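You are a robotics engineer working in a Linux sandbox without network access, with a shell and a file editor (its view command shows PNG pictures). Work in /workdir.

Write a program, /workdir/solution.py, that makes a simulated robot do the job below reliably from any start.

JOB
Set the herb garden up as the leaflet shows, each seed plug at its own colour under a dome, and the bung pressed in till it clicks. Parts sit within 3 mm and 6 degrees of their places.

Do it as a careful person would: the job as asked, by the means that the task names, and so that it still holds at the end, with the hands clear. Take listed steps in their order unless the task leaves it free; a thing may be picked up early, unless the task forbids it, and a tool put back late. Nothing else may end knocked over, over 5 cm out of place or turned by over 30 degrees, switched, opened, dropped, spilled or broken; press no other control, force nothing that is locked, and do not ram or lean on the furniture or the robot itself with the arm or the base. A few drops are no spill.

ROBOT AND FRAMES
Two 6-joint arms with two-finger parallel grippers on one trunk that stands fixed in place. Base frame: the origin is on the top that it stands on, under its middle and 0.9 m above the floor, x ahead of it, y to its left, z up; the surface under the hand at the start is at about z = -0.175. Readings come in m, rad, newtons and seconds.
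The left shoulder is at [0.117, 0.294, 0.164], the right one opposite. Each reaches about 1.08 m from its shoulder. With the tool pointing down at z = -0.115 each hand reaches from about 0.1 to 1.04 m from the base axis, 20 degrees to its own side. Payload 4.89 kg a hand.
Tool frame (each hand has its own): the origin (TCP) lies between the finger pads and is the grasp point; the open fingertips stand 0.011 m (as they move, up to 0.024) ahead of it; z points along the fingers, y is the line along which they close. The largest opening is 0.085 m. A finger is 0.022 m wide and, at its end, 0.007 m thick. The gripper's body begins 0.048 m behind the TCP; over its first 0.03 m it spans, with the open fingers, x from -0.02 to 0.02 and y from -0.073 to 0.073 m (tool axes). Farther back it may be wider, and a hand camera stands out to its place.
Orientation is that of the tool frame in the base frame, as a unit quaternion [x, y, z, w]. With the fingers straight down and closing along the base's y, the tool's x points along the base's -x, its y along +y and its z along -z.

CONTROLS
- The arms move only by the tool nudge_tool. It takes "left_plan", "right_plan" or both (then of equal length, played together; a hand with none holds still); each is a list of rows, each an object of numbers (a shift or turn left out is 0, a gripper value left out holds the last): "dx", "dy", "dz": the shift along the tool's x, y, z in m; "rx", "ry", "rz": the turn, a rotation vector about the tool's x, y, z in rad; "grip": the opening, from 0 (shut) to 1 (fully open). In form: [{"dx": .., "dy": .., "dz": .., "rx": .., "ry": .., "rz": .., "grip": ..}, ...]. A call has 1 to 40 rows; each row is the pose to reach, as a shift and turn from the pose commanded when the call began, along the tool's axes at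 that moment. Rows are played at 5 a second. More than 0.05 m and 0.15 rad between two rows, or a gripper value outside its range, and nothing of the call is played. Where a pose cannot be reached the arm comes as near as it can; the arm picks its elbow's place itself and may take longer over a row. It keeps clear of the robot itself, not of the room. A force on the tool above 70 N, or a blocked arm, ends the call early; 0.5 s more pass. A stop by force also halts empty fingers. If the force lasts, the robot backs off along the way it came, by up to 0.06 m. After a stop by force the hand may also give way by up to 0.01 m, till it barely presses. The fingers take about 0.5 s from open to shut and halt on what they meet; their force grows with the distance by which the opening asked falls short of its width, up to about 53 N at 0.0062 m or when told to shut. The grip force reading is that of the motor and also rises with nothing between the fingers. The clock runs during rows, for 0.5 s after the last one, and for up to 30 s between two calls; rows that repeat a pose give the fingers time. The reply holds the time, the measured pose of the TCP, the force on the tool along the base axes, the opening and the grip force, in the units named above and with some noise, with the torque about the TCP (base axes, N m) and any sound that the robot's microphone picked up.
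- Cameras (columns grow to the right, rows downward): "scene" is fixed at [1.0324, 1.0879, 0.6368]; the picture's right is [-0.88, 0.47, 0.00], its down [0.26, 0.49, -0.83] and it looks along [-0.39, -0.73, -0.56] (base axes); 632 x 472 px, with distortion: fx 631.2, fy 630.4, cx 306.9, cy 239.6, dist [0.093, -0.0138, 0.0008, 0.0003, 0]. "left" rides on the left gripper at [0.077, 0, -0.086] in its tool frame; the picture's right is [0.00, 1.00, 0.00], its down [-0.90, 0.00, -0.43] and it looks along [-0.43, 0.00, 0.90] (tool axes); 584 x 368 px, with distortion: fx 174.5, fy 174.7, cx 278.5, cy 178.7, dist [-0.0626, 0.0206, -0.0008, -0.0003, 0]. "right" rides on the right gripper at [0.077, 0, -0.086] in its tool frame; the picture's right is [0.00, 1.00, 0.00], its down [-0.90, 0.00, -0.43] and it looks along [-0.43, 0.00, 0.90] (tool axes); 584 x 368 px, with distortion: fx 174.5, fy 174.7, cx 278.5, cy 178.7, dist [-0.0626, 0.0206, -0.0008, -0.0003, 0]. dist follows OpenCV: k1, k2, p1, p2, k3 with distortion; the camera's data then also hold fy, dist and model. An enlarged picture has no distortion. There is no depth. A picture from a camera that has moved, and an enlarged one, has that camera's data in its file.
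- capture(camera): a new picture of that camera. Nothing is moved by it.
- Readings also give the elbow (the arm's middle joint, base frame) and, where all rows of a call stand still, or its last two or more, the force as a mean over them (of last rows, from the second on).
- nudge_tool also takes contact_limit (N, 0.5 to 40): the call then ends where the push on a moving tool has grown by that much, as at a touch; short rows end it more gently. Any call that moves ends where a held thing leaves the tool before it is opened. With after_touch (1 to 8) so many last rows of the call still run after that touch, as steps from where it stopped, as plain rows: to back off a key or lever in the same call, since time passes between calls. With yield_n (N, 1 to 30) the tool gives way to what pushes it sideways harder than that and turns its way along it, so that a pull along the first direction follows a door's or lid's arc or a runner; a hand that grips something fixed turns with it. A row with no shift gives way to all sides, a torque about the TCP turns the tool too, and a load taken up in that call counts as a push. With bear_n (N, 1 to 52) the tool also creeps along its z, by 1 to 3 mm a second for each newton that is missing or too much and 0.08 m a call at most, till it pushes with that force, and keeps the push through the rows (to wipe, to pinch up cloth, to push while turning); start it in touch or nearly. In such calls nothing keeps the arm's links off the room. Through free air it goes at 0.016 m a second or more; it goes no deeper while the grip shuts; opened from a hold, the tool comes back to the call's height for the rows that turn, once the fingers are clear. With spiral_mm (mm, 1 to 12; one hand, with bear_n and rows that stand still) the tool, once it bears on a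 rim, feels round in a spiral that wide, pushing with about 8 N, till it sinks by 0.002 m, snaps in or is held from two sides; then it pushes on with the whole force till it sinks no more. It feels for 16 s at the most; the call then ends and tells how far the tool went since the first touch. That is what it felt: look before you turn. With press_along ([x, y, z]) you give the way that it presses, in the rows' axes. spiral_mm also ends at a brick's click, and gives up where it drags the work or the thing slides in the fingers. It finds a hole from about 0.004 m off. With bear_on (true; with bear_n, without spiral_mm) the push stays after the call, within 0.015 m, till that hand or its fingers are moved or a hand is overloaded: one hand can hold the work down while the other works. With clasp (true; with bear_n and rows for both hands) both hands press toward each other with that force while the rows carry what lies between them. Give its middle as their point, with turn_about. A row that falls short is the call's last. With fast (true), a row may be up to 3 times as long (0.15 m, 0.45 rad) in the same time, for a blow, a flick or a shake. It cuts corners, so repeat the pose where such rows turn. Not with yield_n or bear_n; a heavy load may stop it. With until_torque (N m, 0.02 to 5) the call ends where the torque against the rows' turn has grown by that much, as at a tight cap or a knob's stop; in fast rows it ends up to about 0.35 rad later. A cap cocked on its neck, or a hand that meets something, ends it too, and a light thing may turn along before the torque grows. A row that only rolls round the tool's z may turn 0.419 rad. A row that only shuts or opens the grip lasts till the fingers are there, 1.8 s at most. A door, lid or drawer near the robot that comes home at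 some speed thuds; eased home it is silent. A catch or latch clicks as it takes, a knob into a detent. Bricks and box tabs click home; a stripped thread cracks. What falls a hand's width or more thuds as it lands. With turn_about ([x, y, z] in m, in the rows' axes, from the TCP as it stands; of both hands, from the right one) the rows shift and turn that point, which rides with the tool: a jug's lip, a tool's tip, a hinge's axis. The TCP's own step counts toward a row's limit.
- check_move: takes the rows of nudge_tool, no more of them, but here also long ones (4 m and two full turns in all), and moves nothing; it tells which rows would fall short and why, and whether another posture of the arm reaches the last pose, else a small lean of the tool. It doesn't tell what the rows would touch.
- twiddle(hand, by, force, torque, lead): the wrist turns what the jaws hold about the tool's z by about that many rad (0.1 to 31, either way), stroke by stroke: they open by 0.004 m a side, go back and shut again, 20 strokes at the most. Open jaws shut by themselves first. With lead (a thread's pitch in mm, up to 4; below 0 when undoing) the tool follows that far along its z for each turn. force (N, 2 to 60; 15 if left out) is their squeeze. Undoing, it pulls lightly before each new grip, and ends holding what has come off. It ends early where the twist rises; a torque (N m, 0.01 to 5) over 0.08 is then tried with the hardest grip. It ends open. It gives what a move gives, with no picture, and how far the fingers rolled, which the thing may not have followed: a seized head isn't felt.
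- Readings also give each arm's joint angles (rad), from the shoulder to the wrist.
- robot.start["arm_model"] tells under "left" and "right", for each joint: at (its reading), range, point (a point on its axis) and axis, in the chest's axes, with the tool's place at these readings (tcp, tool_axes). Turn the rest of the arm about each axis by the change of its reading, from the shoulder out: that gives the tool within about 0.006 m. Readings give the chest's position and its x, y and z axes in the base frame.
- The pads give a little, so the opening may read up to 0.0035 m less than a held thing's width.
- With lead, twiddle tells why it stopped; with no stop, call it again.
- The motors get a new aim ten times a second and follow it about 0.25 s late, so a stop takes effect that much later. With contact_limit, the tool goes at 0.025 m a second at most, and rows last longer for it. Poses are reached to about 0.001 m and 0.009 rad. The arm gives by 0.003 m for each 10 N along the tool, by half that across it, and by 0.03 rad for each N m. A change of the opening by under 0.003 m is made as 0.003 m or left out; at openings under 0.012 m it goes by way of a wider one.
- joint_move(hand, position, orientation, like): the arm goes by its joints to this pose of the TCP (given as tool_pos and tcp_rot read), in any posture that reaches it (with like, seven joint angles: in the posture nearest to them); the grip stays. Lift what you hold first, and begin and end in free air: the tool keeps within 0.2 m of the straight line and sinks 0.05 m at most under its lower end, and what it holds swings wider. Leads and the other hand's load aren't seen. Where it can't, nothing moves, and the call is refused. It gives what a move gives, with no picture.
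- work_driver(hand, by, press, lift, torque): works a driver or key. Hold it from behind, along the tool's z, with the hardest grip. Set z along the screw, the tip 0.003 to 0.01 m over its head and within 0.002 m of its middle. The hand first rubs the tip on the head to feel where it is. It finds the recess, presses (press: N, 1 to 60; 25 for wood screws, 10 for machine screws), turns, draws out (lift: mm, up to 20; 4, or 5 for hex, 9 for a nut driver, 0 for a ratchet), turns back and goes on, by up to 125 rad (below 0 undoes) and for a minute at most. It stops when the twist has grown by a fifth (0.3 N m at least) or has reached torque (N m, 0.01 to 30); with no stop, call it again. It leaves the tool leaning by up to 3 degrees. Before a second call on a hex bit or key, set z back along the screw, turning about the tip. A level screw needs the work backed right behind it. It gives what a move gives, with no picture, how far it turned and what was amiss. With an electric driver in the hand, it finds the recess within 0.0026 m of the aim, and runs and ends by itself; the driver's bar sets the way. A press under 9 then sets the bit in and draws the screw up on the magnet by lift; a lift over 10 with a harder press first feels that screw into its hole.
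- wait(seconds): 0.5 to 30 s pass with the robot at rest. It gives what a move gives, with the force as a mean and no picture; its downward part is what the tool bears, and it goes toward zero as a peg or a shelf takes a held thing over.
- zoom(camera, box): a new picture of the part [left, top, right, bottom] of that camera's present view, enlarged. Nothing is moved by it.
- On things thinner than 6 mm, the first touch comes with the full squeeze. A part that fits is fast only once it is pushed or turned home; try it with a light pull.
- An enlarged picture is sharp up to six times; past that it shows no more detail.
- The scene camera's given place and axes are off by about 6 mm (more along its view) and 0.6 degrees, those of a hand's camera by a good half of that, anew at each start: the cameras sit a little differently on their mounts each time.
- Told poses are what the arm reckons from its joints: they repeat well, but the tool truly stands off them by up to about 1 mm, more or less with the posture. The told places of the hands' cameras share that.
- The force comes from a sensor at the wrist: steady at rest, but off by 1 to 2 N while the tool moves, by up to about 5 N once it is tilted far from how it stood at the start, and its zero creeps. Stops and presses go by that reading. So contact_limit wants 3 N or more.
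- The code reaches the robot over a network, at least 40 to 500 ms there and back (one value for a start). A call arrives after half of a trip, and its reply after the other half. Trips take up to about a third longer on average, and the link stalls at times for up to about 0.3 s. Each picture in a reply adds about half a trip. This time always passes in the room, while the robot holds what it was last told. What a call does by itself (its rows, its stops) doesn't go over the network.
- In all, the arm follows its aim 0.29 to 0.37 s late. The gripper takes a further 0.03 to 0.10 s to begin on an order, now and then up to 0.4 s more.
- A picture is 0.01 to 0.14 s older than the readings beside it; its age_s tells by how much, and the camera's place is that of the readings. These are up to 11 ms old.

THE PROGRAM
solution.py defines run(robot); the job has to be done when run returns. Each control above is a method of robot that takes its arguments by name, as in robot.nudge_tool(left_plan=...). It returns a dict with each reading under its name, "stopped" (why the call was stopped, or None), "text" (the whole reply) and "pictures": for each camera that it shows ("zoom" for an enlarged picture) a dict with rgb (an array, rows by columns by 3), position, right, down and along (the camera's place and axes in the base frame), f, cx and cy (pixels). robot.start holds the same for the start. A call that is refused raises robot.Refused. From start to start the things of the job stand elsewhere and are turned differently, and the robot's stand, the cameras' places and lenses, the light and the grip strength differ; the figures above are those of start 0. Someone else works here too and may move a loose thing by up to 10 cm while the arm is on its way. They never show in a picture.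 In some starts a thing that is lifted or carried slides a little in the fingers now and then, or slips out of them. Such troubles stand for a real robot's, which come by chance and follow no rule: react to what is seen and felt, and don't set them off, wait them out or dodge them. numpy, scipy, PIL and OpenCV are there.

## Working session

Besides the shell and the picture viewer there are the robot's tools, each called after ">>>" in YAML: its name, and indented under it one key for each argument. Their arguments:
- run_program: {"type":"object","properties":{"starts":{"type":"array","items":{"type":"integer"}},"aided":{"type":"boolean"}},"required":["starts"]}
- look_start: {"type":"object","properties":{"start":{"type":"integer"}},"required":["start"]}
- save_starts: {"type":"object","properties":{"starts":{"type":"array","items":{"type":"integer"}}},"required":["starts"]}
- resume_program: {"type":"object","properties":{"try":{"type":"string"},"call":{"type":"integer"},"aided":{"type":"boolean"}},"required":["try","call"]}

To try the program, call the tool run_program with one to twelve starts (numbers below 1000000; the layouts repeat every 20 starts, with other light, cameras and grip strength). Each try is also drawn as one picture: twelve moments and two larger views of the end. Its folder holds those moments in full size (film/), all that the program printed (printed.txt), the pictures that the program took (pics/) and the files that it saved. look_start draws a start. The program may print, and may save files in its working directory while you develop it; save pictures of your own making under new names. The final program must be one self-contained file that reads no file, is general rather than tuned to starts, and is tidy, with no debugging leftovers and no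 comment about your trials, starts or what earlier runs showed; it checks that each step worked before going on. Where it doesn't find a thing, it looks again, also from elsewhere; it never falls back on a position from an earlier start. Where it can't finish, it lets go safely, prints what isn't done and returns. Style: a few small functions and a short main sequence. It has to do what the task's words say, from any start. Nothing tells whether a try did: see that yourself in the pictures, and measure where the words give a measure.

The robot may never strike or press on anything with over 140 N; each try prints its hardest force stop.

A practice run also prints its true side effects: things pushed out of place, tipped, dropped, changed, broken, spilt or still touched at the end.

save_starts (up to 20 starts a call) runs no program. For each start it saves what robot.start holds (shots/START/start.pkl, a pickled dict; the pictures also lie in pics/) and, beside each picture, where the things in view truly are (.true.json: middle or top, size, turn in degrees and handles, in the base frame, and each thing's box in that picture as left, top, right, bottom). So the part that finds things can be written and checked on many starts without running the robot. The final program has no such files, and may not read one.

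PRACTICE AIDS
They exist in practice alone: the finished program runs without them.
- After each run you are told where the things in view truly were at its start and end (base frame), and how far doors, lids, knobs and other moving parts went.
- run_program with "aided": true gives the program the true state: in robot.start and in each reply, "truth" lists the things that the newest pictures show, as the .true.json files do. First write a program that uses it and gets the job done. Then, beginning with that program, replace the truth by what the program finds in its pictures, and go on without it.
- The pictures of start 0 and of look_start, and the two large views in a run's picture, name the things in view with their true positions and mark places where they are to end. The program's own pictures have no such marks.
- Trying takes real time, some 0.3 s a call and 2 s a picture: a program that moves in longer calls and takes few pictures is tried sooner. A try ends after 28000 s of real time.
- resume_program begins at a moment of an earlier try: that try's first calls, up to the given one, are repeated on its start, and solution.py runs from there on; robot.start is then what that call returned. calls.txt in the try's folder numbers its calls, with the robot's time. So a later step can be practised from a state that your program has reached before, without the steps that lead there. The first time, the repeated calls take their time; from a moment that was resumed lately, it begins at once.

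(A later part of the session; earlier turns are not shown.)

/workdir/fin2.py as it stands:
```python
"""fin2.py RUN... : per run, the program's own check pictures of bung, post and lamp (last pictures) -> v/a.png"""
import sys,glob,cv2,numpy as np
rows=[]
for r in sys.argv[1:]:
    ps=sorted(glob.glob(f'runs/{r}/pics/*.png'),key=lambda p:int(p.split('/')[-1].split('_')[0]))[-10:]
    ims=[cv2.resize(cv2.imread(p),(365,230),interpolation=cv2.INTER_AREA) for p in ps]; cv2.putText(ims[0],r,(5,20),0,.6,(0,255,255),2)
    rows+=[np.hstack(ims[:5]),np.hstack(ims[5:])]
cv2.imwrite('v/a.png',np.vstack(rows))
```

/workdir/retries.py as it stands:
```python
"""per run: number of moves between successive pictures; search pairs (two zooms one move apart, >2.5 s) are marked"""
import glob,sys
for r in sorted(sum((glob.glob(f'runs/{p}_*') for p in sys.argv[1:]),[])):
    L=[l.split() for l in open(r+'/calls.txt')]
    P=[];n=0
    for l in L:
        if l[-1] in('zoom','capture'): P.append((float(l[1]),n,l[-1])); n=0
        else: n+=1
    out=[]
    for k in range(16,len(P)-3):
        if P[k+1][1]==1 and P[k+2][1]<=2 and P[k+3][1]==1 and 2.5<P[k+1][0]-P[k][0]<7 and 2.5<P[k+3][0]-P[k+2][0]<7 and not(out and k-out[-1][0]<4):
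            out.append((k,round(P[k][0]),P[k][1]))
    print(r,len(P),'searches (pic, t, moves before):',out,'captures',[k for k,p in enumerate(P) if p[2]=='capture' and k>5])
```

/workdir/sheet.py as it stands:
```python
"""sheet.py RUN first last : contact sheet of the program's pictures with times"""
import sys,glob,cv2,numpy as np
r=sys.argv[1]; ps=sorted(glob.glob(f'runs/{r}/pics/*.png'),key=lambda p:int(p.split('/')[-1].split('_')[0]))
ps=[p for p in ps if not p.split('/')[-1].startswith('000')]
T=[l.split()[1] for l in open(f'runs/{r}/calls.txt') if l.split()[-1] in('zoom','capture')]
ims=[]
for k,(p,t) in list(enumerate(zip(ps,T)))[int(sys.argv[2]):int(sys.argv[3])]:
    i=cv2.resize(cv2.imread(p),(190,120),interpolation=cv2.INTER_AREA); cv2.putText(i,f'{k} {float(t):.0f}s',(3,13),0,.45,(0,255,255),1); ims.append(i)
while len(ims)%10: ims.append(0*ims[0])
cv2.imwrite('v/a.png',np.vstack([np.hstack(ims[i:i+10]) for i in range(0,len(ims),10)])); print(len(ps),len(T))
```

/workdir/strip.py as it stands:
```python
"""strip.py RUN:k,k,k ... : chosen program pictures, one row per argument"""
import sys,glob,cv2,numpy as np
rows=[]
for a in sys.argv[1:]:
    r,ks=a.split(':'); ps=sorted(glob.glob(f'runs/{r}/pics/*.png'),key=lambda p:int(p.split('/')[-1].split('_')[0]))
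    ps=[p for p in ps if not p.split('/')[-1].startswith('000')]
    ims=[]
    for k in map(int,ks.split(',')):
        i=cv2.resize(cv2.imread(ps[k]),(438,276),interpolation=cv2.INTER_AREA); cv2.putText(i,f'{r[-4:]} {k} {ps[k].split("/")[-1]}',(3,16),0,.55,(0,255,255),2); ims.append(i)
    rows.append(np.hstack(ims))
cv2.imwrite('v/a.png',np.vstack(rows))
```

View /workdir/v/a.png

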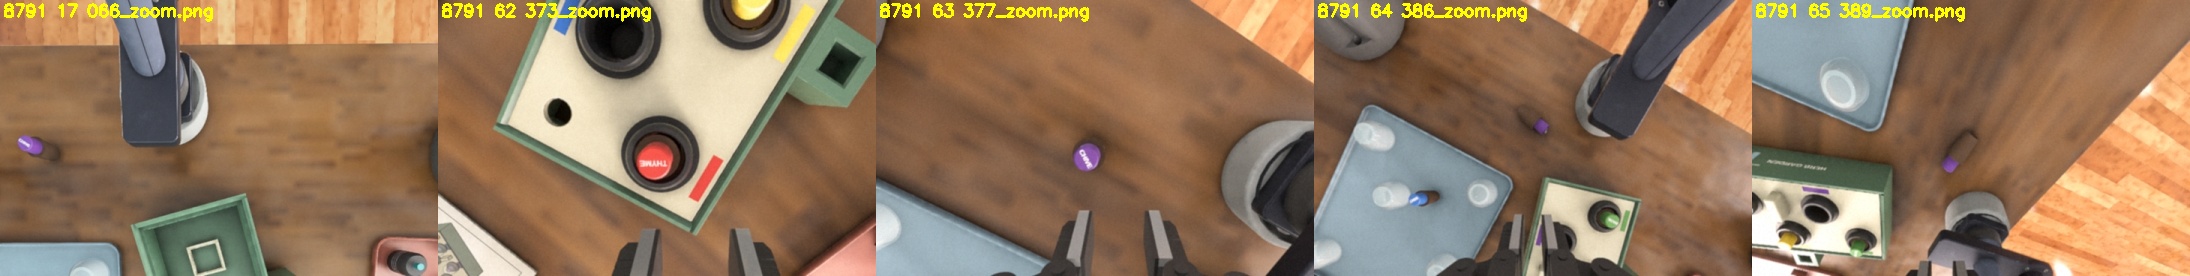

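>>> run_program:
  starts: [9100,9107,9114,9116]

```text
start 9100: the program ran to its end; ended at 1179 s after 541 calls; force stops 0; side effects: none; picture: runs/051_start9100/film.png
truly, at the start (base frame, m): herb garden tank middle [0.534, 0.047, -0.14], turned 63.0 degrees; little water pump middle [0.637, -0.155, -0.149], turned 90.0 degrees; planting deck middle [0.435, -0.255, -0.158], turned 90.0 degrees; black net cup middle [0.404, 0.259, -0.15], turned 90.0 degrees; basil seed plug middle [0.478, 0.387, -0.144], turned 90.0 degrees; clear sprouting dome middle [0.404, 0.451, -0.154], turned 90.0 degrees; black net cup middle [0.404, 0.387, -0.15], turned 90.0 degrees; chive seed plug middle [0.794, 0.311, -0.148], turned 115.0 degrees; clear sprouting dome middle [0.478, 0.259, -0.154], turned 90.0 degrees; black net cup middle [0.478, 0.323, -0.15], turned 90.0 degrees; dill seed plug middle [0.404, 0.323, -0.144], turned 90.0 degrees; clear sprouting dome middle [0.552, 0.387, -0.154], turned 90.0 degrees; black net cup middle [0.478, 0.451, -0.15], turned 90.0 degrees; mint seed plug middle [0.602, 0.333, -0.144], turned 104.0 degrees; clear sprouting dome middle [0.626, 0.259, -0.154], turned 90.0 degrees; black net cup middle [0.552, 0.259, -0.15], turned 90.0 degrees
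truly, at the end (base frame, m): herb garden tank middle [0.534, 0.047, -0.14], turned 63.0 degrees; little water pump middle [0.521, -0.015, -0.141], turned 78.0 degrees; planting deck middle [0.55, 0.039, -0.1], turned 63.0 degrees; black net cup middle [0.553, -0.014, -0.116], turned 58.0 degrees; basil seed plug middle [0.486, -0.031, -0.106], turned 47.0 degrees; clear sprouting dome middle [0.529, 0.049, -0.087], turned 42.0 degrees; black net cup middle [0.487, -0.032, -0.116], turned -14.0 degrees; chive seed plug middle [0.554, -0.015, -0.106], turned 88.0 degrees; clear sprouting dome middle [0.553, -0.015, -0.087], turned -20.0 degrees; black net cup middle [0.529, 0.049, -0.116], turned 63.0 degrees; dill seed plug middle [0.53, 0.049, -0.106], turned 63.0 degrees; clear sprouting dome middle [0.595, 0.069, -0.087], turned -27.0 degrees; black net cup middle [0.595, 0.069, -0.116], turned 34.0 degrees; mint seed plug middle [0.595, 0.068, -0.106], turned 78.0 degrees; clear sprouting dome middle [0.57, 0.132, -0.087], turned 78.0 degrees; black net cup middle [0.57, 0.132, -0.116], turned 123.0 degrees

start 9107: the program ran to its end; ended at 1170 s after 528 calls; force stops 0; side effects: none; picture: runs/051_start9107/film.png
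truly, at the start (base frame, m): herb garden tank middle [0.591, -0.074, -0.14], turned -179.0 degrees; little water pump middle [0.626, -0.259, -0.149], turned 91.0 degrees; planting deck middle [0.425, -0.362, -0.158], turned 91.0 degrees; black net cup middle [0.404, 0.159, -0.15], turned 90.0 degrees; basil seed plug middle [0.478, 0.287, -0.144], turned 90.0 degrees; clear sprouting dome middle [0.404, 0.351, -0.154], turned 90.0 degrees; black net cup middle [0.404, 0.287, -0.15], turned 90.0 degrees; chive seed plug middle [0.786, 0.233, -0.148], turned -89.0 degrees; clear sprouting dome middle [0.478, 0.159, -0.154], turned 90.0 degrees; black net cup middle [0.478, 0.223, -0.15], turned 90.0 degrees; dill seed plug middle [0.404, 0.223, -0.144], turned 90.0 degrees; clear sprouting dome middle [0.552, 0.287, -0.154], turned 90.0 degrees; black net cup middle [0.478, 0.351, -0.15], turned 90.0 degrees; mint seed plug middle [0.552, 0.223, -0.144], turned 90.0 degrees; clear sprouting dome middle [0.626, 0.159, -0.154], turned 90.0 degrees; black net cup middle [0.552, 0.159, -0.15], turned 90.0 degrees
truly, at the end (base frame, m): herb garden tank middle [0.591, -0.074, -0.14], turned -179.0 degrees; little water pump middle [0.65, -0.057, -0.141], turned 61.0 degrees; planting deck middle [0.59, -0.058, -0.1], turned -179.0 degrees; black net cup middle [0.544, -0.032, -0.116], turned 77.0 degrees; basil seed plug middle [0.682, -0.08, -0.106], turned 62.0 degrees; clear sprouting dome middle [0.683, -0.081, -0.087], turned 45.0 degrees; black net cup middle [0.589, -0.083, -0.116], turned 58.0 degrees; chive seed plug middle [0.635, -0.032, -0.106], turned -118.0 degrees; clear sprouting dome middle [0.636, -0.032, -0.087], turned 91.0 degrees; black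 net cup middle [0.499, -0.083, -0.116], turned 76.0 degrees; dill seed plug middle [0.59, -0.083, -0.106], turned 73.0 degrees; clear sprouting dome middle [0.499, -0.083, -0.087], turned 69.0 degrees; black net cup middle [0.683, -0.08, -0.116], turned 45.0 degrees; mint seed plug middle [0.545, -0.032, -0.106], turned 61.0 degrees; clear sprouting dome middle [0.545, -0.032, -0.087], turned 107.0 degrees; black net cup middle [0.635, -0.031, -0.116], turned 78.0 degrees

start 9114: the program ran to its end; ended at 1208 s after 518 calls; force stops 0; side effects: none; picture: runs/051_start9114/film.png
truly, at the start (base frame, m): herb garden tank middle [0.552, -0.05, -0.14], turned 117.0 degrees; little water pump middle [0.618, -0.258, -0.149], turned 93.0 degrees; planting deck middle [0.422, -0.368, -0.158], turned 93.0 degrees; black net cup middle [0.404, 0.159, -0.15], turned 90.0 degrees; basil seed plug middle [0.478, 0.287, -0.144], turned 90.0 degrees; clear sprouting dome middle [0.404, 0.351, -0.154], turned 90.0 degrees; black net cup middle [0.404, 0.287, -0.15], turned 90.0 degrees; chive seed plug middle [0.74, 0.227, -0.148], turned -11.0 degrees; clear sprouting dome middle [0.478, 0.159, -0.154], turned 90.0 degrees; black net cup middle [0.478, 0.223, -0.15], turned 90.0 degrees; dill seed plug middle [0.404, 0.223, -0.144], turned 90.0 degrees; clear sprouting dome middle [0.552, 0.287, -0.154], turned 90.0 degrees; black net cup middle [0.478, 0.351, -0.15], turned 90.0 degrees; mint seed plug middle [0.552, 0.223, -0.144], turned 90.0 degrees; clear sprouting dome middle [0.626, 0.159, -0.154], turned 90.0 degrees; black net cup middle [0.552, 0.159, -0.15], turned 90.0 degrees
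truly, at the end (base frame, m): herb garden tank middle [0.552, -0.05, -0.14], turned 117.0 degrees; little water pump middle [0.594, -0.096, -0.141], turned 165.0 degrees; planting deck middle [0.567, -0.042, -0.1], turned 117.0 degrees; black net cup middle [0.612, -0.071, -0.116], turned 74.0 degrees; basil seed plug middle [0.588, -0.135, -0.106], turned 58.0 degrees; clear sprouting dome middle [0.589, -0.135, -0.087], turned 41.0 degrees; black net cup middle [0.57, 0.011, -0.116], turned 56.0 degrees; chive seed plug middle [0.613, -0.072, -0.106], turned -45.0 degrees; clear sprouting dome middle [0.504, 0.028, -0.087], turned 73.0 degrees; black net cup middle [0.545, -0.054, -0.116], turned 72.0 degrees; dill seed plug middle [0.546, -0.054, -0.106], turned 71.0 degrees; clear sprouting dome middle [0.57, 0.01, -0.087], turned 42.0 degrees; black net cup middle [0.588, -0.135, -0.116], turned 40.0 degrees; mint seed plug middle [0.571, 0.011, -0.106], turned 57.0 degrees; clear sprouting dome middle [0.612, -0.072, -0.087], turned 42.0 degrees; black net cup middle [0.504, 0.028, -0.116], turned 73.0 degrees

start 9116: the program ran to its end; ended at 1403 s after 562 calls; force stops 0; side effects: none; picture: runs/051_start9116/film.png
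truly, at the start (base frame, m): herb garden tank middle [0.565, 0.043, -0.14], turned -26.0 degrees; little water pump middle [0.635, -0.165, -0.149], turned 89.0 degrees; planting deck middle [0.431, -0.262, -0.158], turned 89.0 degrees; black net cup middle [0.404, 0.259, -0.15], turned 90.0 degrees; basil seed plug middle [0.478, 0.387, -0.144], turned 90.0 degrees; clear sprouting dome middle [0.404, 0.451, -0.154], turned 90.0 degrees; black net cup middle [0.404, 0.387, -0.15], turned 90.0 degrees; chive seed plug middle [0.626, 0.387, -0.144], turned 90.0 degrees; clear sprouting dome middle [0.478, 0.259, -0.154], turned 90.0 degrees; black net cup middle [0.478, 0.323, -0.15], turned 90.0 degrees; dill seed plug middle [0.404, 0.323, -0.144], turned 90.0 degrees; clear sprouting dome middle [0.552, 0.387, -0.154], turned 90.0 degrees; black net cup middle [0.478, 0.451, -0.15], turned 90.0 degrees; mint seed plug middle [0.552, 0.323, -0.144], turned 90.0 degrees; clear sprouting dome middle [0.626, 0.259, -0.154], turned 90.0 degrees; black net cup middle [0.552, 0.259, -0.15], turned 90.0 degrees
truly, at the end (base frame, m): herb garden tank middle [0.565, 0.043, -0.14], turned -26.0 degrees; planting deck middle [0.557, 0.027, -0.1], turned -26.0 degrees; black net cup middle [0.652, 0.009, -0.116], turned 72.0 degrees; basil seed plug middle [0.486, 0.088, -0.106], turned 49.0 degrees; clear sprouting dome middle [0.569, 0.048, -0.087], turned 79.0 degrees; black net cup middle [0.588, -0.016, -0.116], turned 48.0 degrees; chive seed plug middle [0.506, 0.023, -0.106], turned 49.0 degrees; clear sprouting dome middle [0.588, -0.016, -0.087], turned 56.0 degrees; black net cup middle [0.486, 0.088, -0.116], turned 64.0 degrees; dill seed plug middle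 [0.568, 0.049, -0.106], turned 64.0 degrees; clear sprouting dome middle [0.652, 0.009, -0.087], turned 49.0 degrees; black net cup middle [0.506, 0.023, -0.116], turned 35.0 degrees; mint seed plug middle [0.588, -0.016, -0.106], turned 65.0 degrees; clear sprouting dome middle [0.506, 0.023, -0.087], turned 64.0 degrees; black net cup middle [0.569, 0.048, -0.116], turned 64.0 degrees; thyme seed plug middle [0.652, 0.008, -0.106], turned 52.0 degrees
```

```bash
cd /workdir; cat runs/051_*/printed.txt; python3 retries.py 051; python3 fin2.py $(cd runs; ls -d 051_*)
```

```text
runs/051_start9100 84 searches (pic, t, moves before): [(59, 790, 10)] captures []
runs/051_start9107 82 searches (pic, t, moves before): [] captures []
runs/051_start9114 81 searches (pic, t, moves before): [(45, 621, 8)] captures []
runs/051_start9116 94 searches (pic, t, moves before): [(76, 1089, 1), (81, 1176, 13)] captures [40]
```

View /workdir/v/a.png

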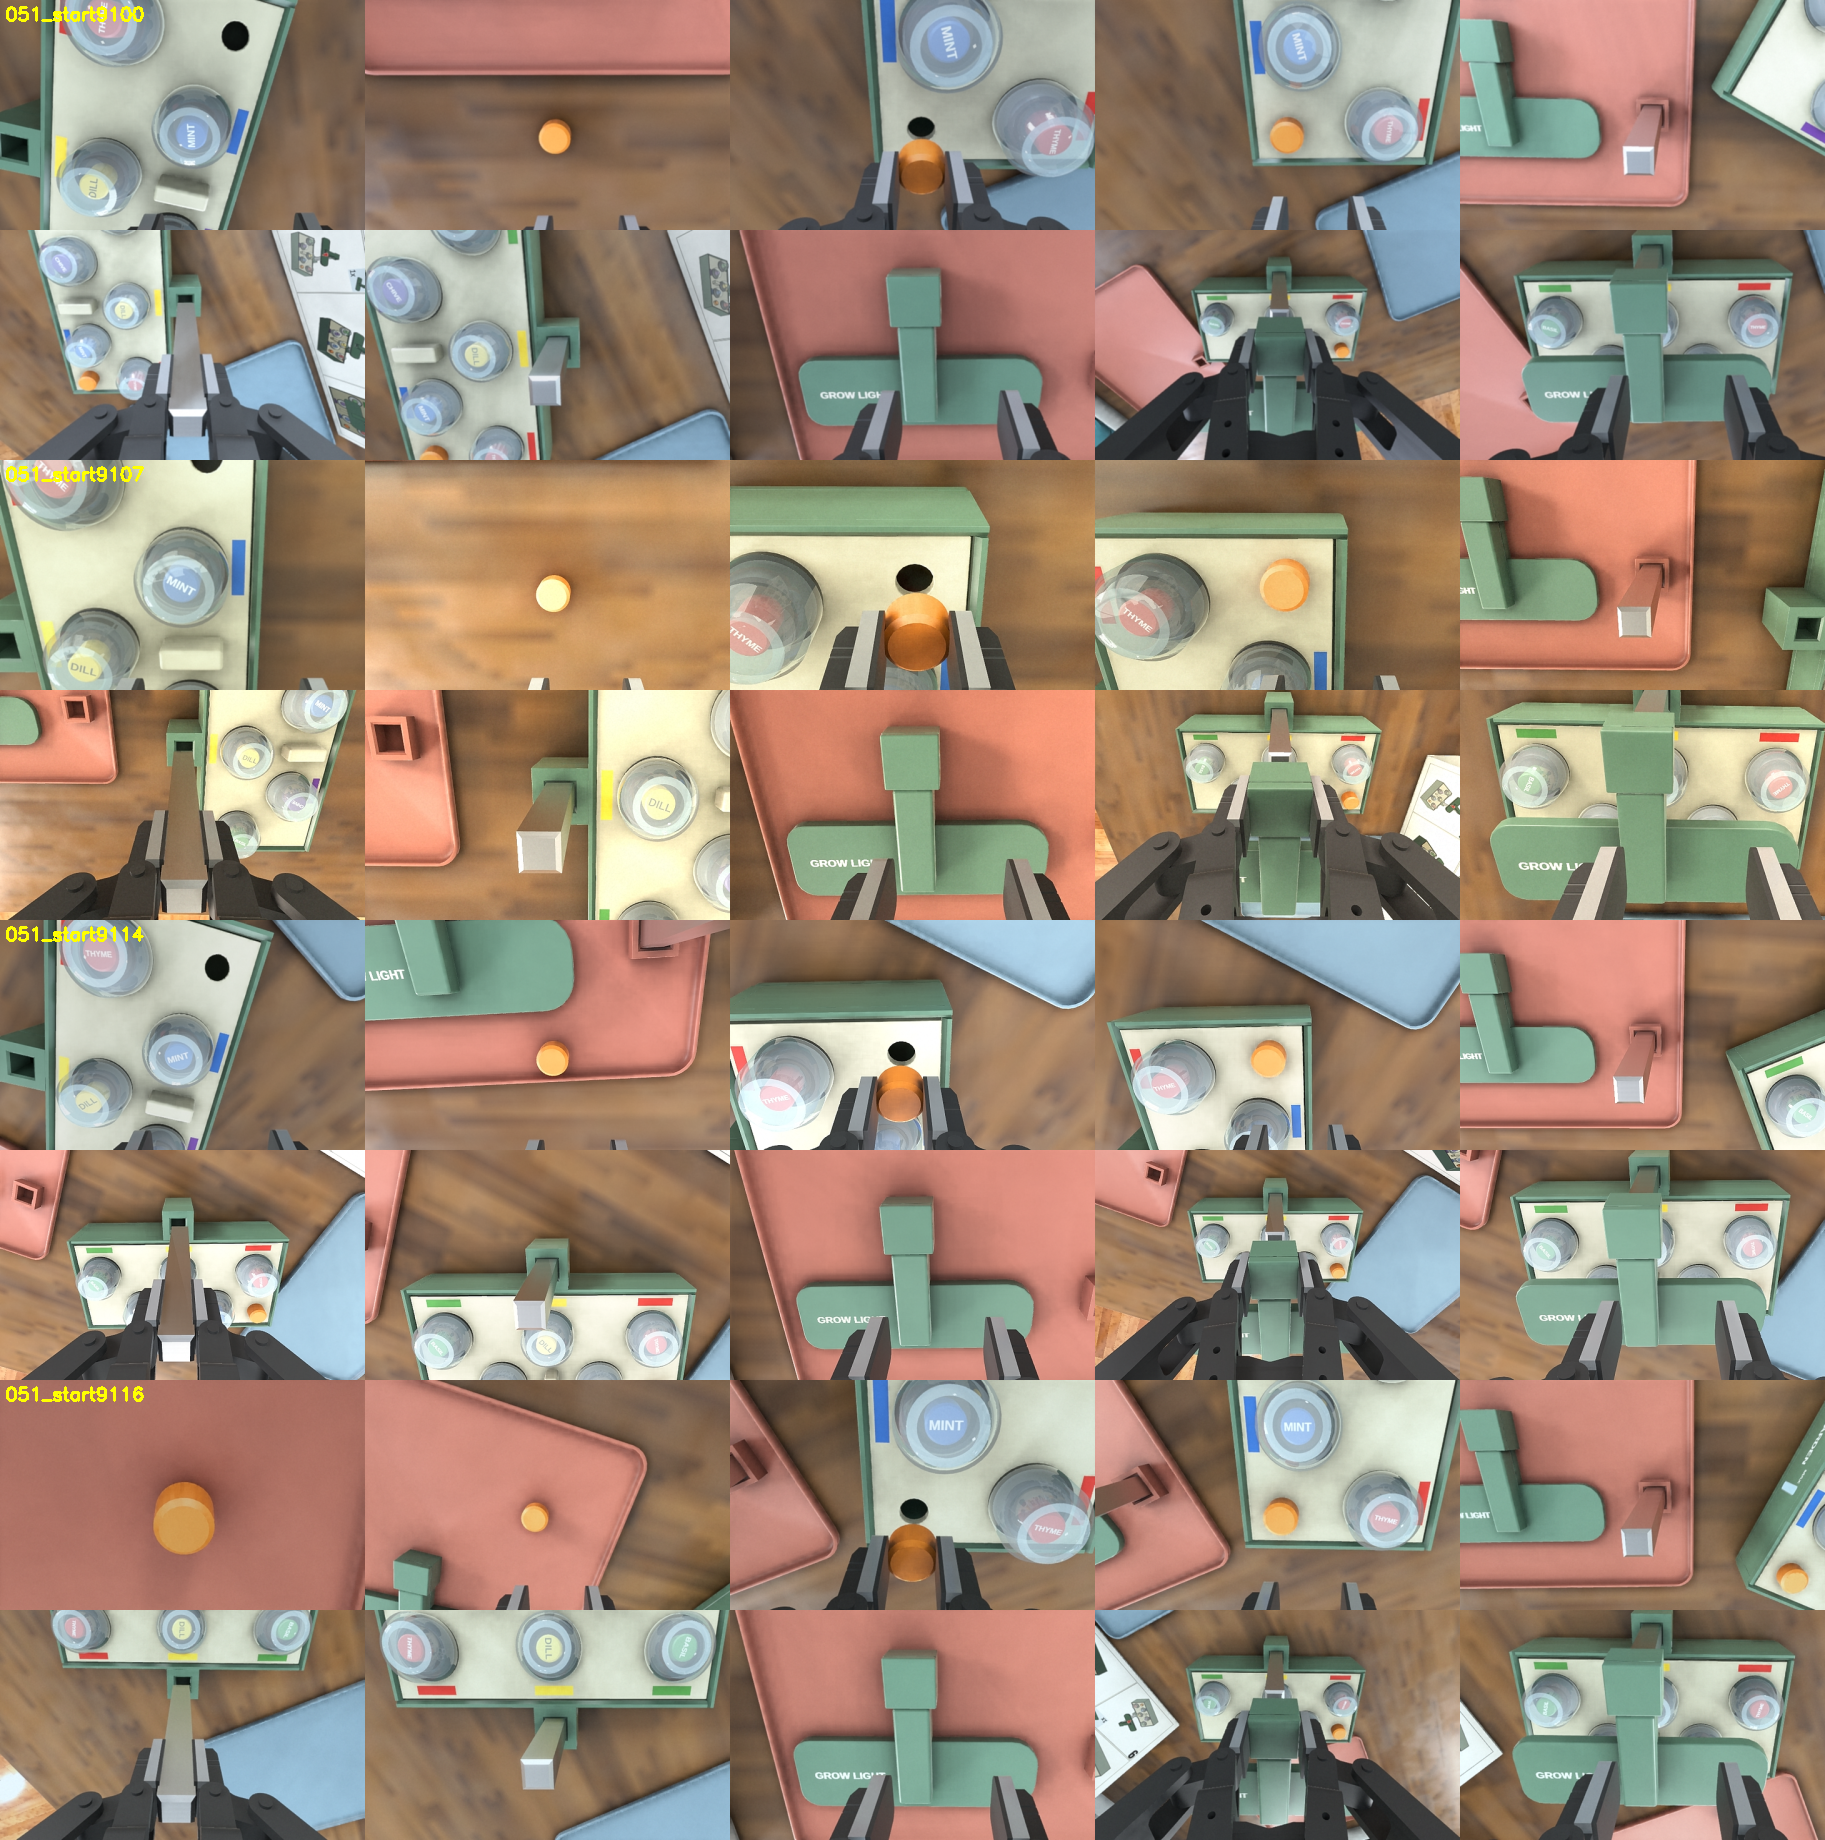

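```bash
cd /workdir && python3 strip.py 051_start9100:58,59,61,63 051_start9114:44,45,47,49 051_start9116:16,17,18,19 051_start9116:39,40,41,42
```

```text
(no output)
```

View /workdir/v/a.png

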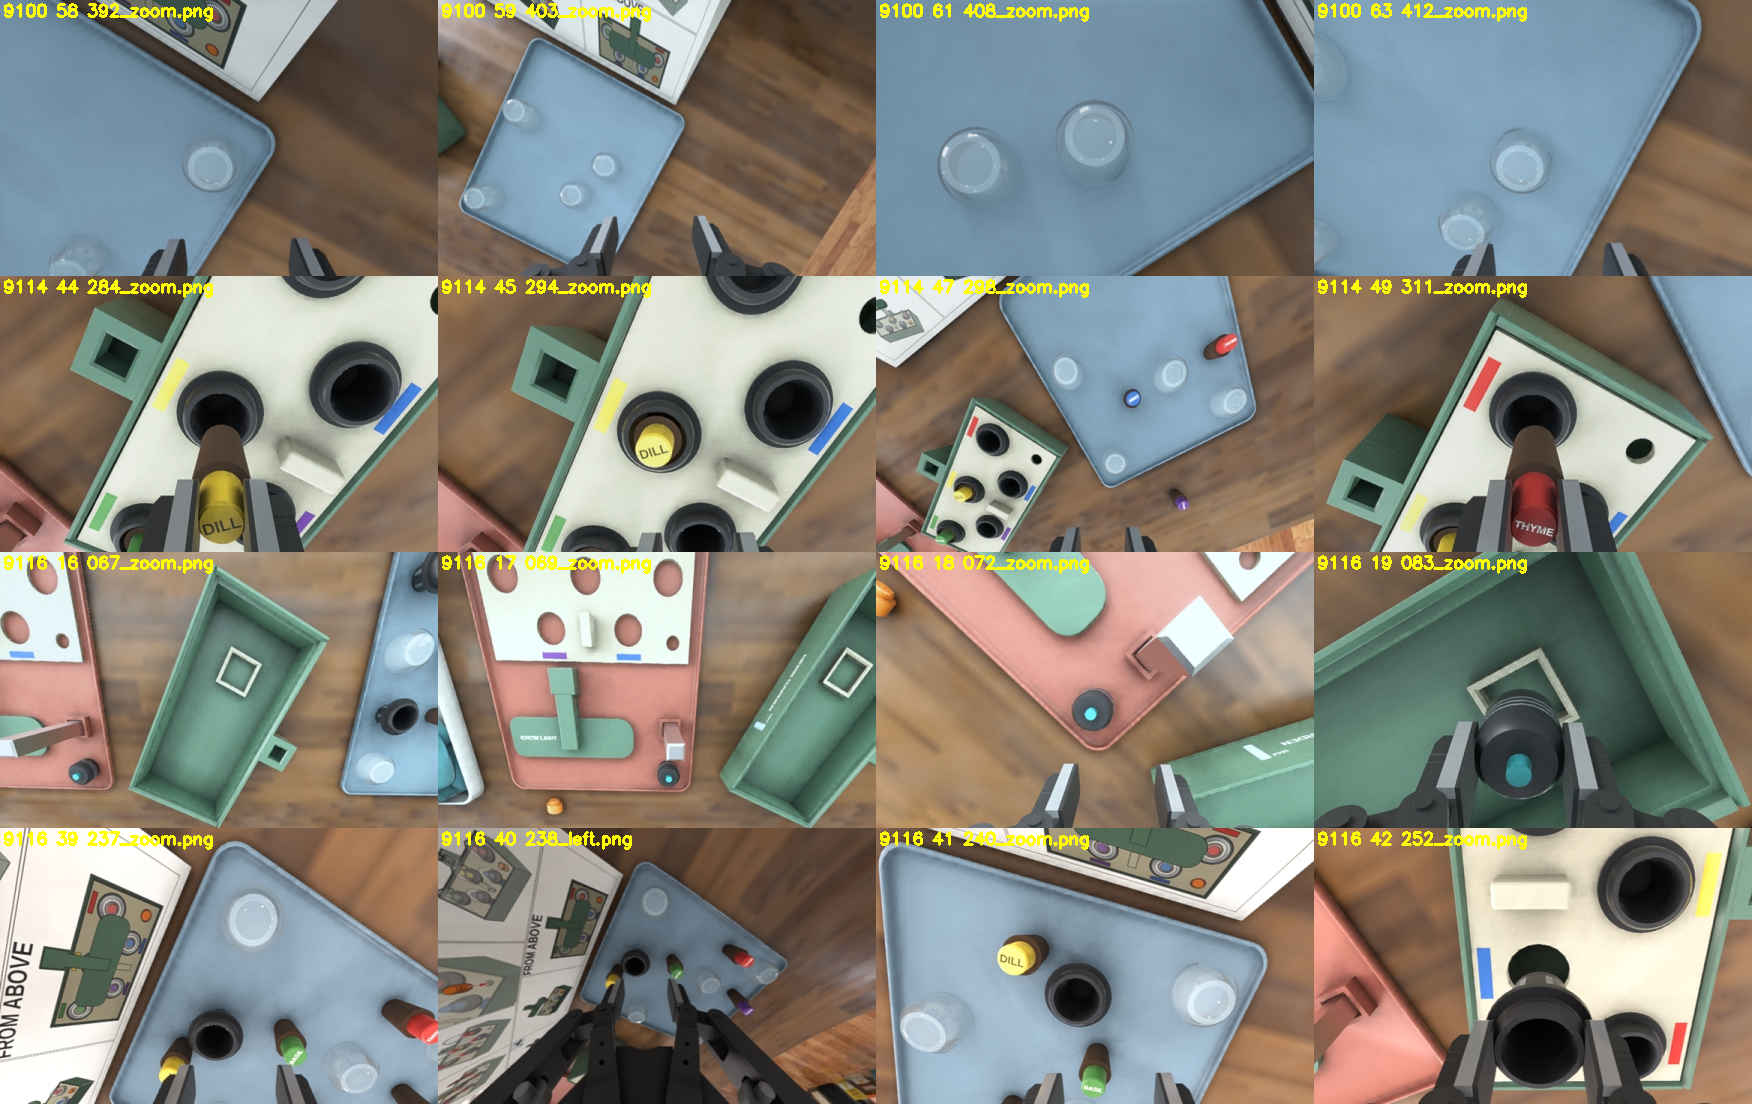

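>>> run_program:
  starts: [9201,9205,9208,9213]

```text
start 9201: the program ran to its end; ended at 1099 s after 519 calls; force stops 0; side effects: none; picture: runs/052_start9201/film.png
truly, at the start (base frame, m): herb garden tank middle [0.553, -0.049, -0.14], turned 73.0 degrees; little water pump middle [0.615, -0.258, -0.149], turned 94.0 degrees; planting deck middle [0.42, -0.371, -0.158], turned 94.0 degrees; black net cup middle [0.404, 0.159, -0.15], turned 90.0 degrees; basil seed plug middle [0.478, 0.287, -0.144], turned 90.0 degrees; clear sprouting dome middle [0.404, 0.351, -0.154], turned 90.0 degrees; black net cup middle [0.404, 0.287, -0.15], turned 90.0 degrees; chive seed plug middle [0.604, 0.26, -0.144], turned 124.0 degrees; clear sprouting dome middle [0.478, 0.159, -0.154], turned 90.0 degrees; black net cup middle [0.478, 0.223, -0.15], turned 90.0 degrees; dill seed plug middle [0.404, 0.223, -0.144], turned 90.0 degrees; clear sprouting dome middle [0.552, 0.287, -0.154], turned 90.0 degrees; black net cup middle [0.478, 0.351, -0.15], turned 90.0 degrees; mint seed plug middle [0.552, 0.223, -0.144], turned 90.0 degrees; clear sprouting dome middle [0.626, 0.159, -0.154], turned 90.0 degrees; black net cup middle [0.552, 0.159, -0.15], turned 90.0 degrees
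truly, at the end (base frame, m): herb garden tank middle [0.554, -0.049, -0.14], turned 73.0 degrees; little water pump middle [0.552, -0.112, -0.141], turned 152.0 degrees; planting deck middle [0.569, -0.053, -0.1], turned 73.0 degrees; black net cup middle [0.608, -0.017, -0.116], turned 75.0 degrees; basil seed plug middle [0.521, -0.135, -0.106], turned 58.0 degrees; clear sprouting dome middle [0.582, -0.105, -0.087], turned -32.0 degrees; black net cup middle [0.547, -0.047, -0.116], turned 59.0 degrees; chive seed plug middle [0.582, -0.105, -0.106], turned 95.0 degrees; clear sprouting dome middle [0.608, -0.017, -0.087], turned -1.0 degrees; black net cup middle [0.574, 0.041, -0.116], turned 30.0 degrees; dill seed plug middle [0.547, -0.046, -0.106], turned 75.0 degrees; clear sprouting dome middle [0.547, -0.047, -0.087], turned 59.0 degrees; black net cup middle [0.521, -0.135, -0.116], turned -3.0 degrees; mint seed plug middle [0.609, -0.018, -0.106], turned 59.0 degrees; clear sprouting dome middle [0.574, 0.041, -0.087], turned 89.0 degrees; black net cup middle [0.582, -0.105, -0.116], turned 76.0 degrees

start 9205: the program ran to its end; ended at 1375 s after 605 calls; force stops 0; side effects: none; picture: runs/052_start9205/film.png
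truly, at the start (base frame, m): herb garden tank middle [0.588, -0.048, -0.14], turned -10.0 degrees; little water pump middle [0.618, -0.21, -0.149], turned 93.0 degrees; planting deck middle [0.421, -0.32, -0.158], turned 93.0 degrees; black net cup middle [0.404, 0.209, -0.15], turned 90.0 degrees; basil seed plug middle [0.478, 0.337, -0.144], turned 90.0 degrees; clear sprouting dome middle [0.404, 0.401, -0.154], turned 90.0 degrees; black net cup middle [0.404, 0.337, -0.15], turned 90.0 degrees; chive seed plug middle [0.846, 0.254, -0.148], turned 43.0 degrees; clear sprouting dome middle [0.478, 0.209, -0.154], turned 90.0 degrees; black net cup middle [0.478, 0.273, -0.15], turned 90.0 degrees; dill seed plug middle [0.404, 0.273, -0.144], turned 90.0 degrees; clear sprouting dome middle [0.552, 0.337, -0.154], turned 90.0 degrees; black net cup middle [0.478, 0.401, -0.15], turned 90.0 degrees; mint seed plug middle [0.601, 0.285, -0.144], turned -51.0 degrees; clear sprouting dome middle [0.626, 0.209, -0.154], turned 90.0 degrees; black net cup middle [0.552, 0.209, -0.15], turned 90.0 degrees
truly, at the end (base frame, m): herb garden tank middle [0.588, -0.048, -0.14], turned -10.0 degrees; little water pump middle [0.525, -0.055, -0.141], turned 158.0 degrees; planting deck middle [0.585, -0.066, -0.1], turned -10.0 degrees; black net cup middle [0.626, -0.099, -0.116], turned 84.0 degrees; basil seed plug middle [0.498, -0.027, -0.106], turned 65.0 degrees; clear sprouting dome middle [0.499, -0.027, -0.087], turned 49.0 degrees; black net cup middle [0.589, -0.043, -0.116], turned 46.0 degrees; chive seed plug middle [0.535, -0.084, -0.106], turned -2.0 degrees; clear sprouting dome middle [0.68, -0.059, -0.087], turned 81.0 degrees; black net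 cup middle [0.68, -0.059, -0.116], turned 66.0 degrees; dill seed plug middle [0.589, -0.043, -0.106], turned 64.0 degrees; clear sprouting dome middle [0.589, -0.044, -0.087], turned 35.0 degrees; black net cup middle [0.498, -0.027, -0.116], turned 69.0 degrees; mint seed plug middle [0.626, -0.099, -0.106], turned -75.0 degrees; clear sprouting dome middle [0.535, -0.083, -0.087], turned 95.0 degrees; black net cup middle [0.535, -0.083, -0.116], turned 68.0 degrees

start 9208: the program ran to its end; ended at 1144 s after 531 calls; force stops 0; side effects: none; picture: runs/052_start9208/film.png
truly, at the start (base frame, m): herb garden tank middle [0.518, -0.046, -0.14], turned -17.0 degrees; little water pump middle [0.64, -0.255, -0.149], turned 91.0 degrees; planting deck middle [0.44, -0.359, -0.158], turned 91.0 degrees; black net cup middle [0.404, 0.159, -0.15], turned 90.0 degrees; basil seed plug middle [0.478, 0.287, -0.144], turned 90.0 degrees; clear sprouting dome middle [0.404, 0.351, -0.154], turned 90.0 degrees; black net cup middle [0.404, 0.287, -0.15], turned 90.0 degrees; chive seed plug middle [0.788, 0.261, -0.148], turned 10.0 degrees; clear sprouting dome middle [0.478, 0.159, -0.154], turned 90.0 degrees; black net cup middle [0.478, 0.223, -0.15], turned 90.0 degrees; dill seed plug middle [0.404, 0.223, -0.144], turned 90.0 degrees; clear sprouting dome middle [0.552, 0.287, -0.154], turned 90.0 degrees; black net cup middle [0.478, 0.351, -0.15], turned 90.0 degrees; mint seed plug middle [0.552, 0.223, -0.144], turned 90.0 degrees; clear sprouting dome middle [0.626, 0.159, -0.154], turned 90.0 degrees; black net cup middle [0.552, 0.159, -0.15], turned 90.0 degrees
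truly, at the end (base frame, m): herb garden tank middle [0.518, -0.046, -0.14], turned -17.0 degrees; little water pump middle [0.454, -0.046, -0.141], turned 74.0 degrees; planting deck middle [0.513, -0.063, -0.1], turned -17.0 degrees; black net cup middle [0.55, -0.102, -0.116], turned 75.0 degrees; basil seed plug middle [0.432, -0.014, -0.106], turned 58.0 degrees; clear sprouting dome middle [0.433, -0.014, -0.087], turned 43.0 degrees; black net cup middle [0.521, -0.04, -0.116], turned 59.0 degrees; chive seed plug middle [0.462, -0.076, -0.106], turned -21.0 degrees; clear sprouting dome middle [0.609, -0.068, -0.087], turned 73.0 degrees; black net cup middle [0.608, -0.067, -0.116], turned 74.0 degrees; dill seed plug middle [0.521, -0.04, -0.106], turned 74.0 degrees; clear sprouting dome middle [0.55, -0.103, -0.087], turned 58.0 degrees; black net cup middle [0.433, -0.014, -0.116], turned 61.0 degrees; mint seed plug middle [0.55, -0.102, -0.106], turned 58.0 degrees; clear sprouting dome middle [0.462, -0.076, -0.087], turned 74.0 degrees; black net cup middle [0.462, -0.076, -0.116], turned 60.0 degrees

start 9213: the program ran to its end; ended at 1253 s after 519 calls; force stops 0; side effects: none; picture: runs/052_start9213/film.png
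truly, at the start (base frame, m): herb garden tank middle [0.54, 0.063, -0.14], turned -5.0 degrees; little water pump middle [0.615, -0.133, -0.149], turned 94.0 degrees; planting deck middle [0.421, -0.248, -0.158], turned 94.0 degrees; black net cup middle [0.404, 0.259, -0.15], turned 90.0 degrees; basil seed plug middle [0.478, 0.387, -0.144], turned 90.0 degrees; clear sprouting dome middle [0.404, 0.451, -0.154], turned 90.0 degrees; black net cup middle [0.404, 0.387, -0.15], turned 90.0 degrees; chive seed plug middle [0.793, 0.369, -0.148], turned -161.0 degrees; clear sprouting dome middle [0.478, 0.259, -0.154], turned 90.0 degrees; black net cup middle [0.478, 0.323, -0.15], turned 90.0 degrees; dill seed plug middle [0.404, 0.323, -0.144], turned 90.0 degrees; clear sprouting dome middle [0.606, 0.338, -0.154], turned -110.0 degrees; black net cup middle [0.478, 0.451, -0.15], turned 90.0 degrees; mint seed plug middle [0.552, 0.323, -0.144], turned 90.0 degrees; clear sprouting dome middle [0.626, 0.259, -0.154], turned 90.0 degrees; black net cup middle [0.552, 0.259, -0.15], turned 90.0 degrees
truly, at the end (base frame, m): herb garden tank middle [0.54, 0.063, -0.14], turned -5.0 degrees; little water pump middle [0.478, 0.05, -0.141], turned 179.0 degrees; planting deck middle [0.538, 0.045, -0.1], turned -5.0 degrees; black net cup middle [0.49, 0.023, -0.116], turned 55.0 degrees; basil seed plug middle [0.449, 0.078, -0.106], turned 55.0 degrees; clear sprouting dome middle [0.449, 0.078, -0.087], turned 40.0 degrees; black net cup middle [0.449, 0.078, -0.116], turned 54.0 degrees; chive seed plug middle [0.491, 0.024, -0.106], turned 164.0 degrees; clear sprouting dome middle [0.582, 0.015, -0.087], turned 70.0 degrees; black net cup middle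 [0.54, 0.07, -0.116], turned 70.0 degrees; dill seed plug middle [0.54, 0.07, -0.106], turned 70.0 degrees; clear sprouting dome middle [0.54, 0.069, -0.087], turned -159.0 degrees; black net cup middle [0.581, 0.015, -0.116], turned 41.0 degrees; mint seed plug middle [0.582, 0.015, -0.106], turned 70.0 degrees; clear sprouting dome middle [0.49, 0.023, -0.087], turned 85.0 degrees; black net cup middle [0.632, 0.061, -0.116], turned 70.0 degrees
```

```bash
cd /workdir; cat runs/052_*/printed.txt; python3 retries.py 052; python3 fin2.py $(cd runs; ls -d 052_*)
```

```text
runs/052_start9201 78 searches (pic, t, moves before): [] captures []
runs/052_start9205 106 searches (pic, t, moves before): [(26, 292, 10), (51, 648, 1), (69, 800, 3)] captures []
runs/052_start9208 84 searches (pic, t, moves before): [(25, 278, 10)] captures []
runs/052_start9213 79 searches (pic, t, moves before): [] captures []
```

View /workdir/v/a.png

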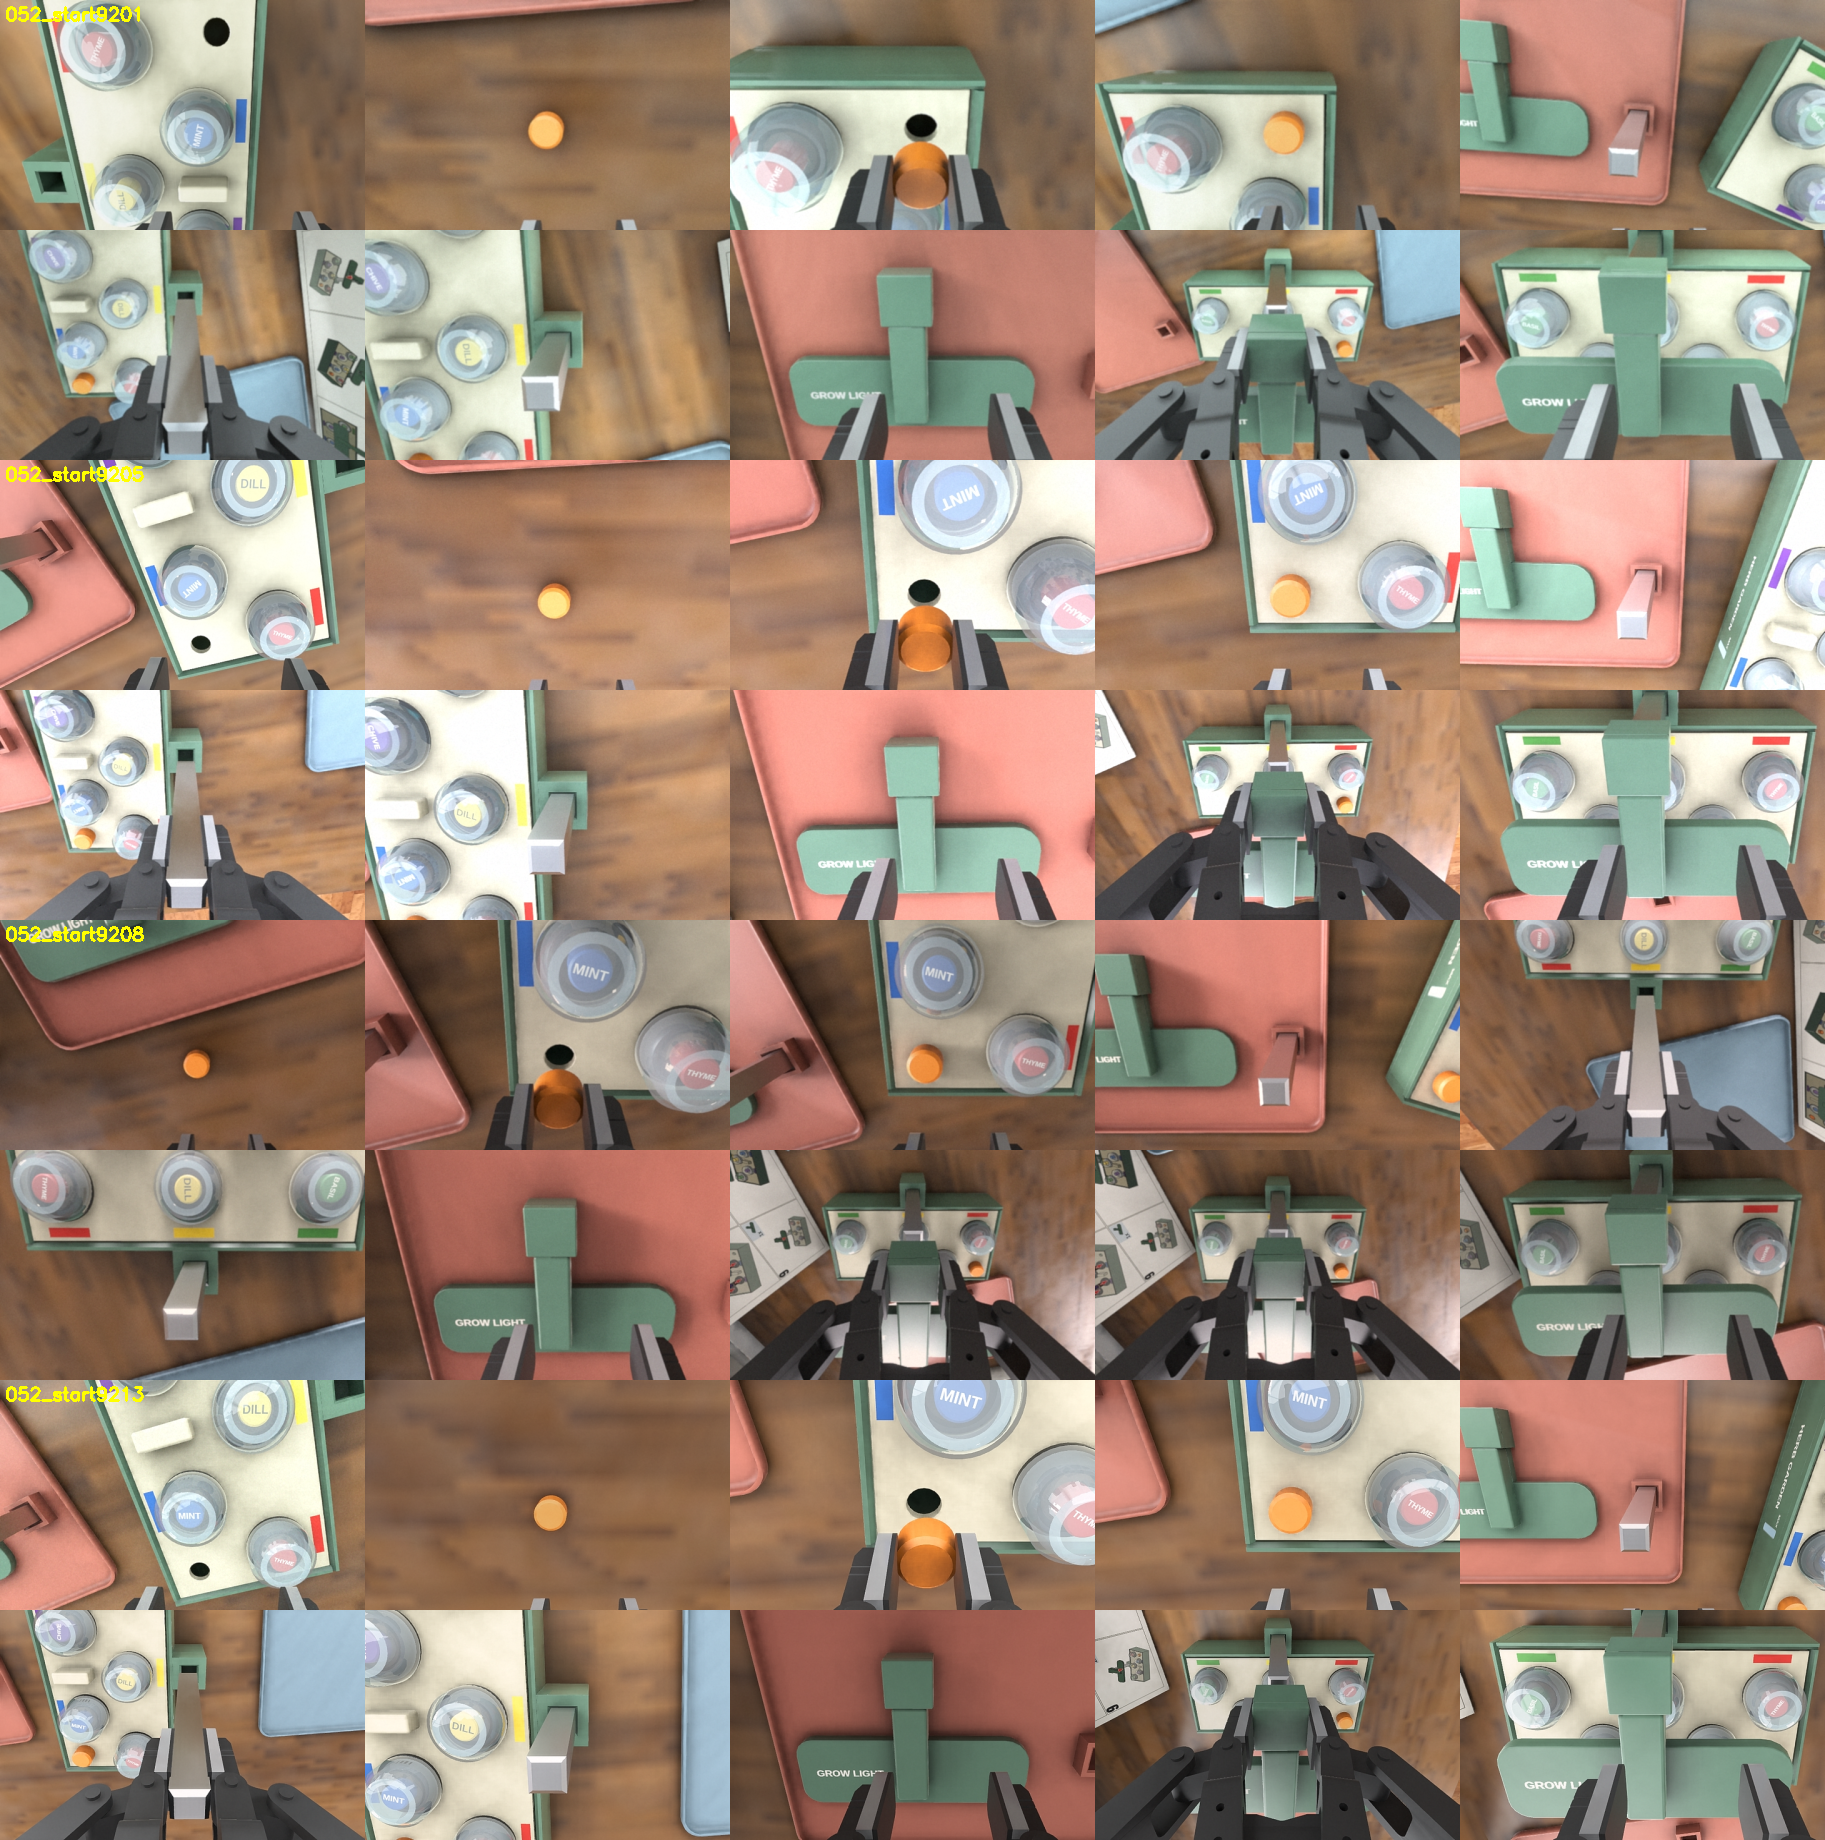

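```bash
cd /workdir && python3 sheet.py 052_start9205 22 32; cp v/a.png v/s1.png; python3 sheet.py 052_start9205 46 86; cp v/a.png v/s2.png; python3 sheet.py 052_start9208 22 32; cp v/a.png v/s3.png; python3 -c "
import cv2,numpy as np
cv2.imwrite('v/a.png',np.vstack([np.pad(cv2.imread(f'v/s{i}.png'),((0,8),(0,0),(0,0))) for i in range(1,4)]))"
```

```text
106 106
106 106
84 84
```

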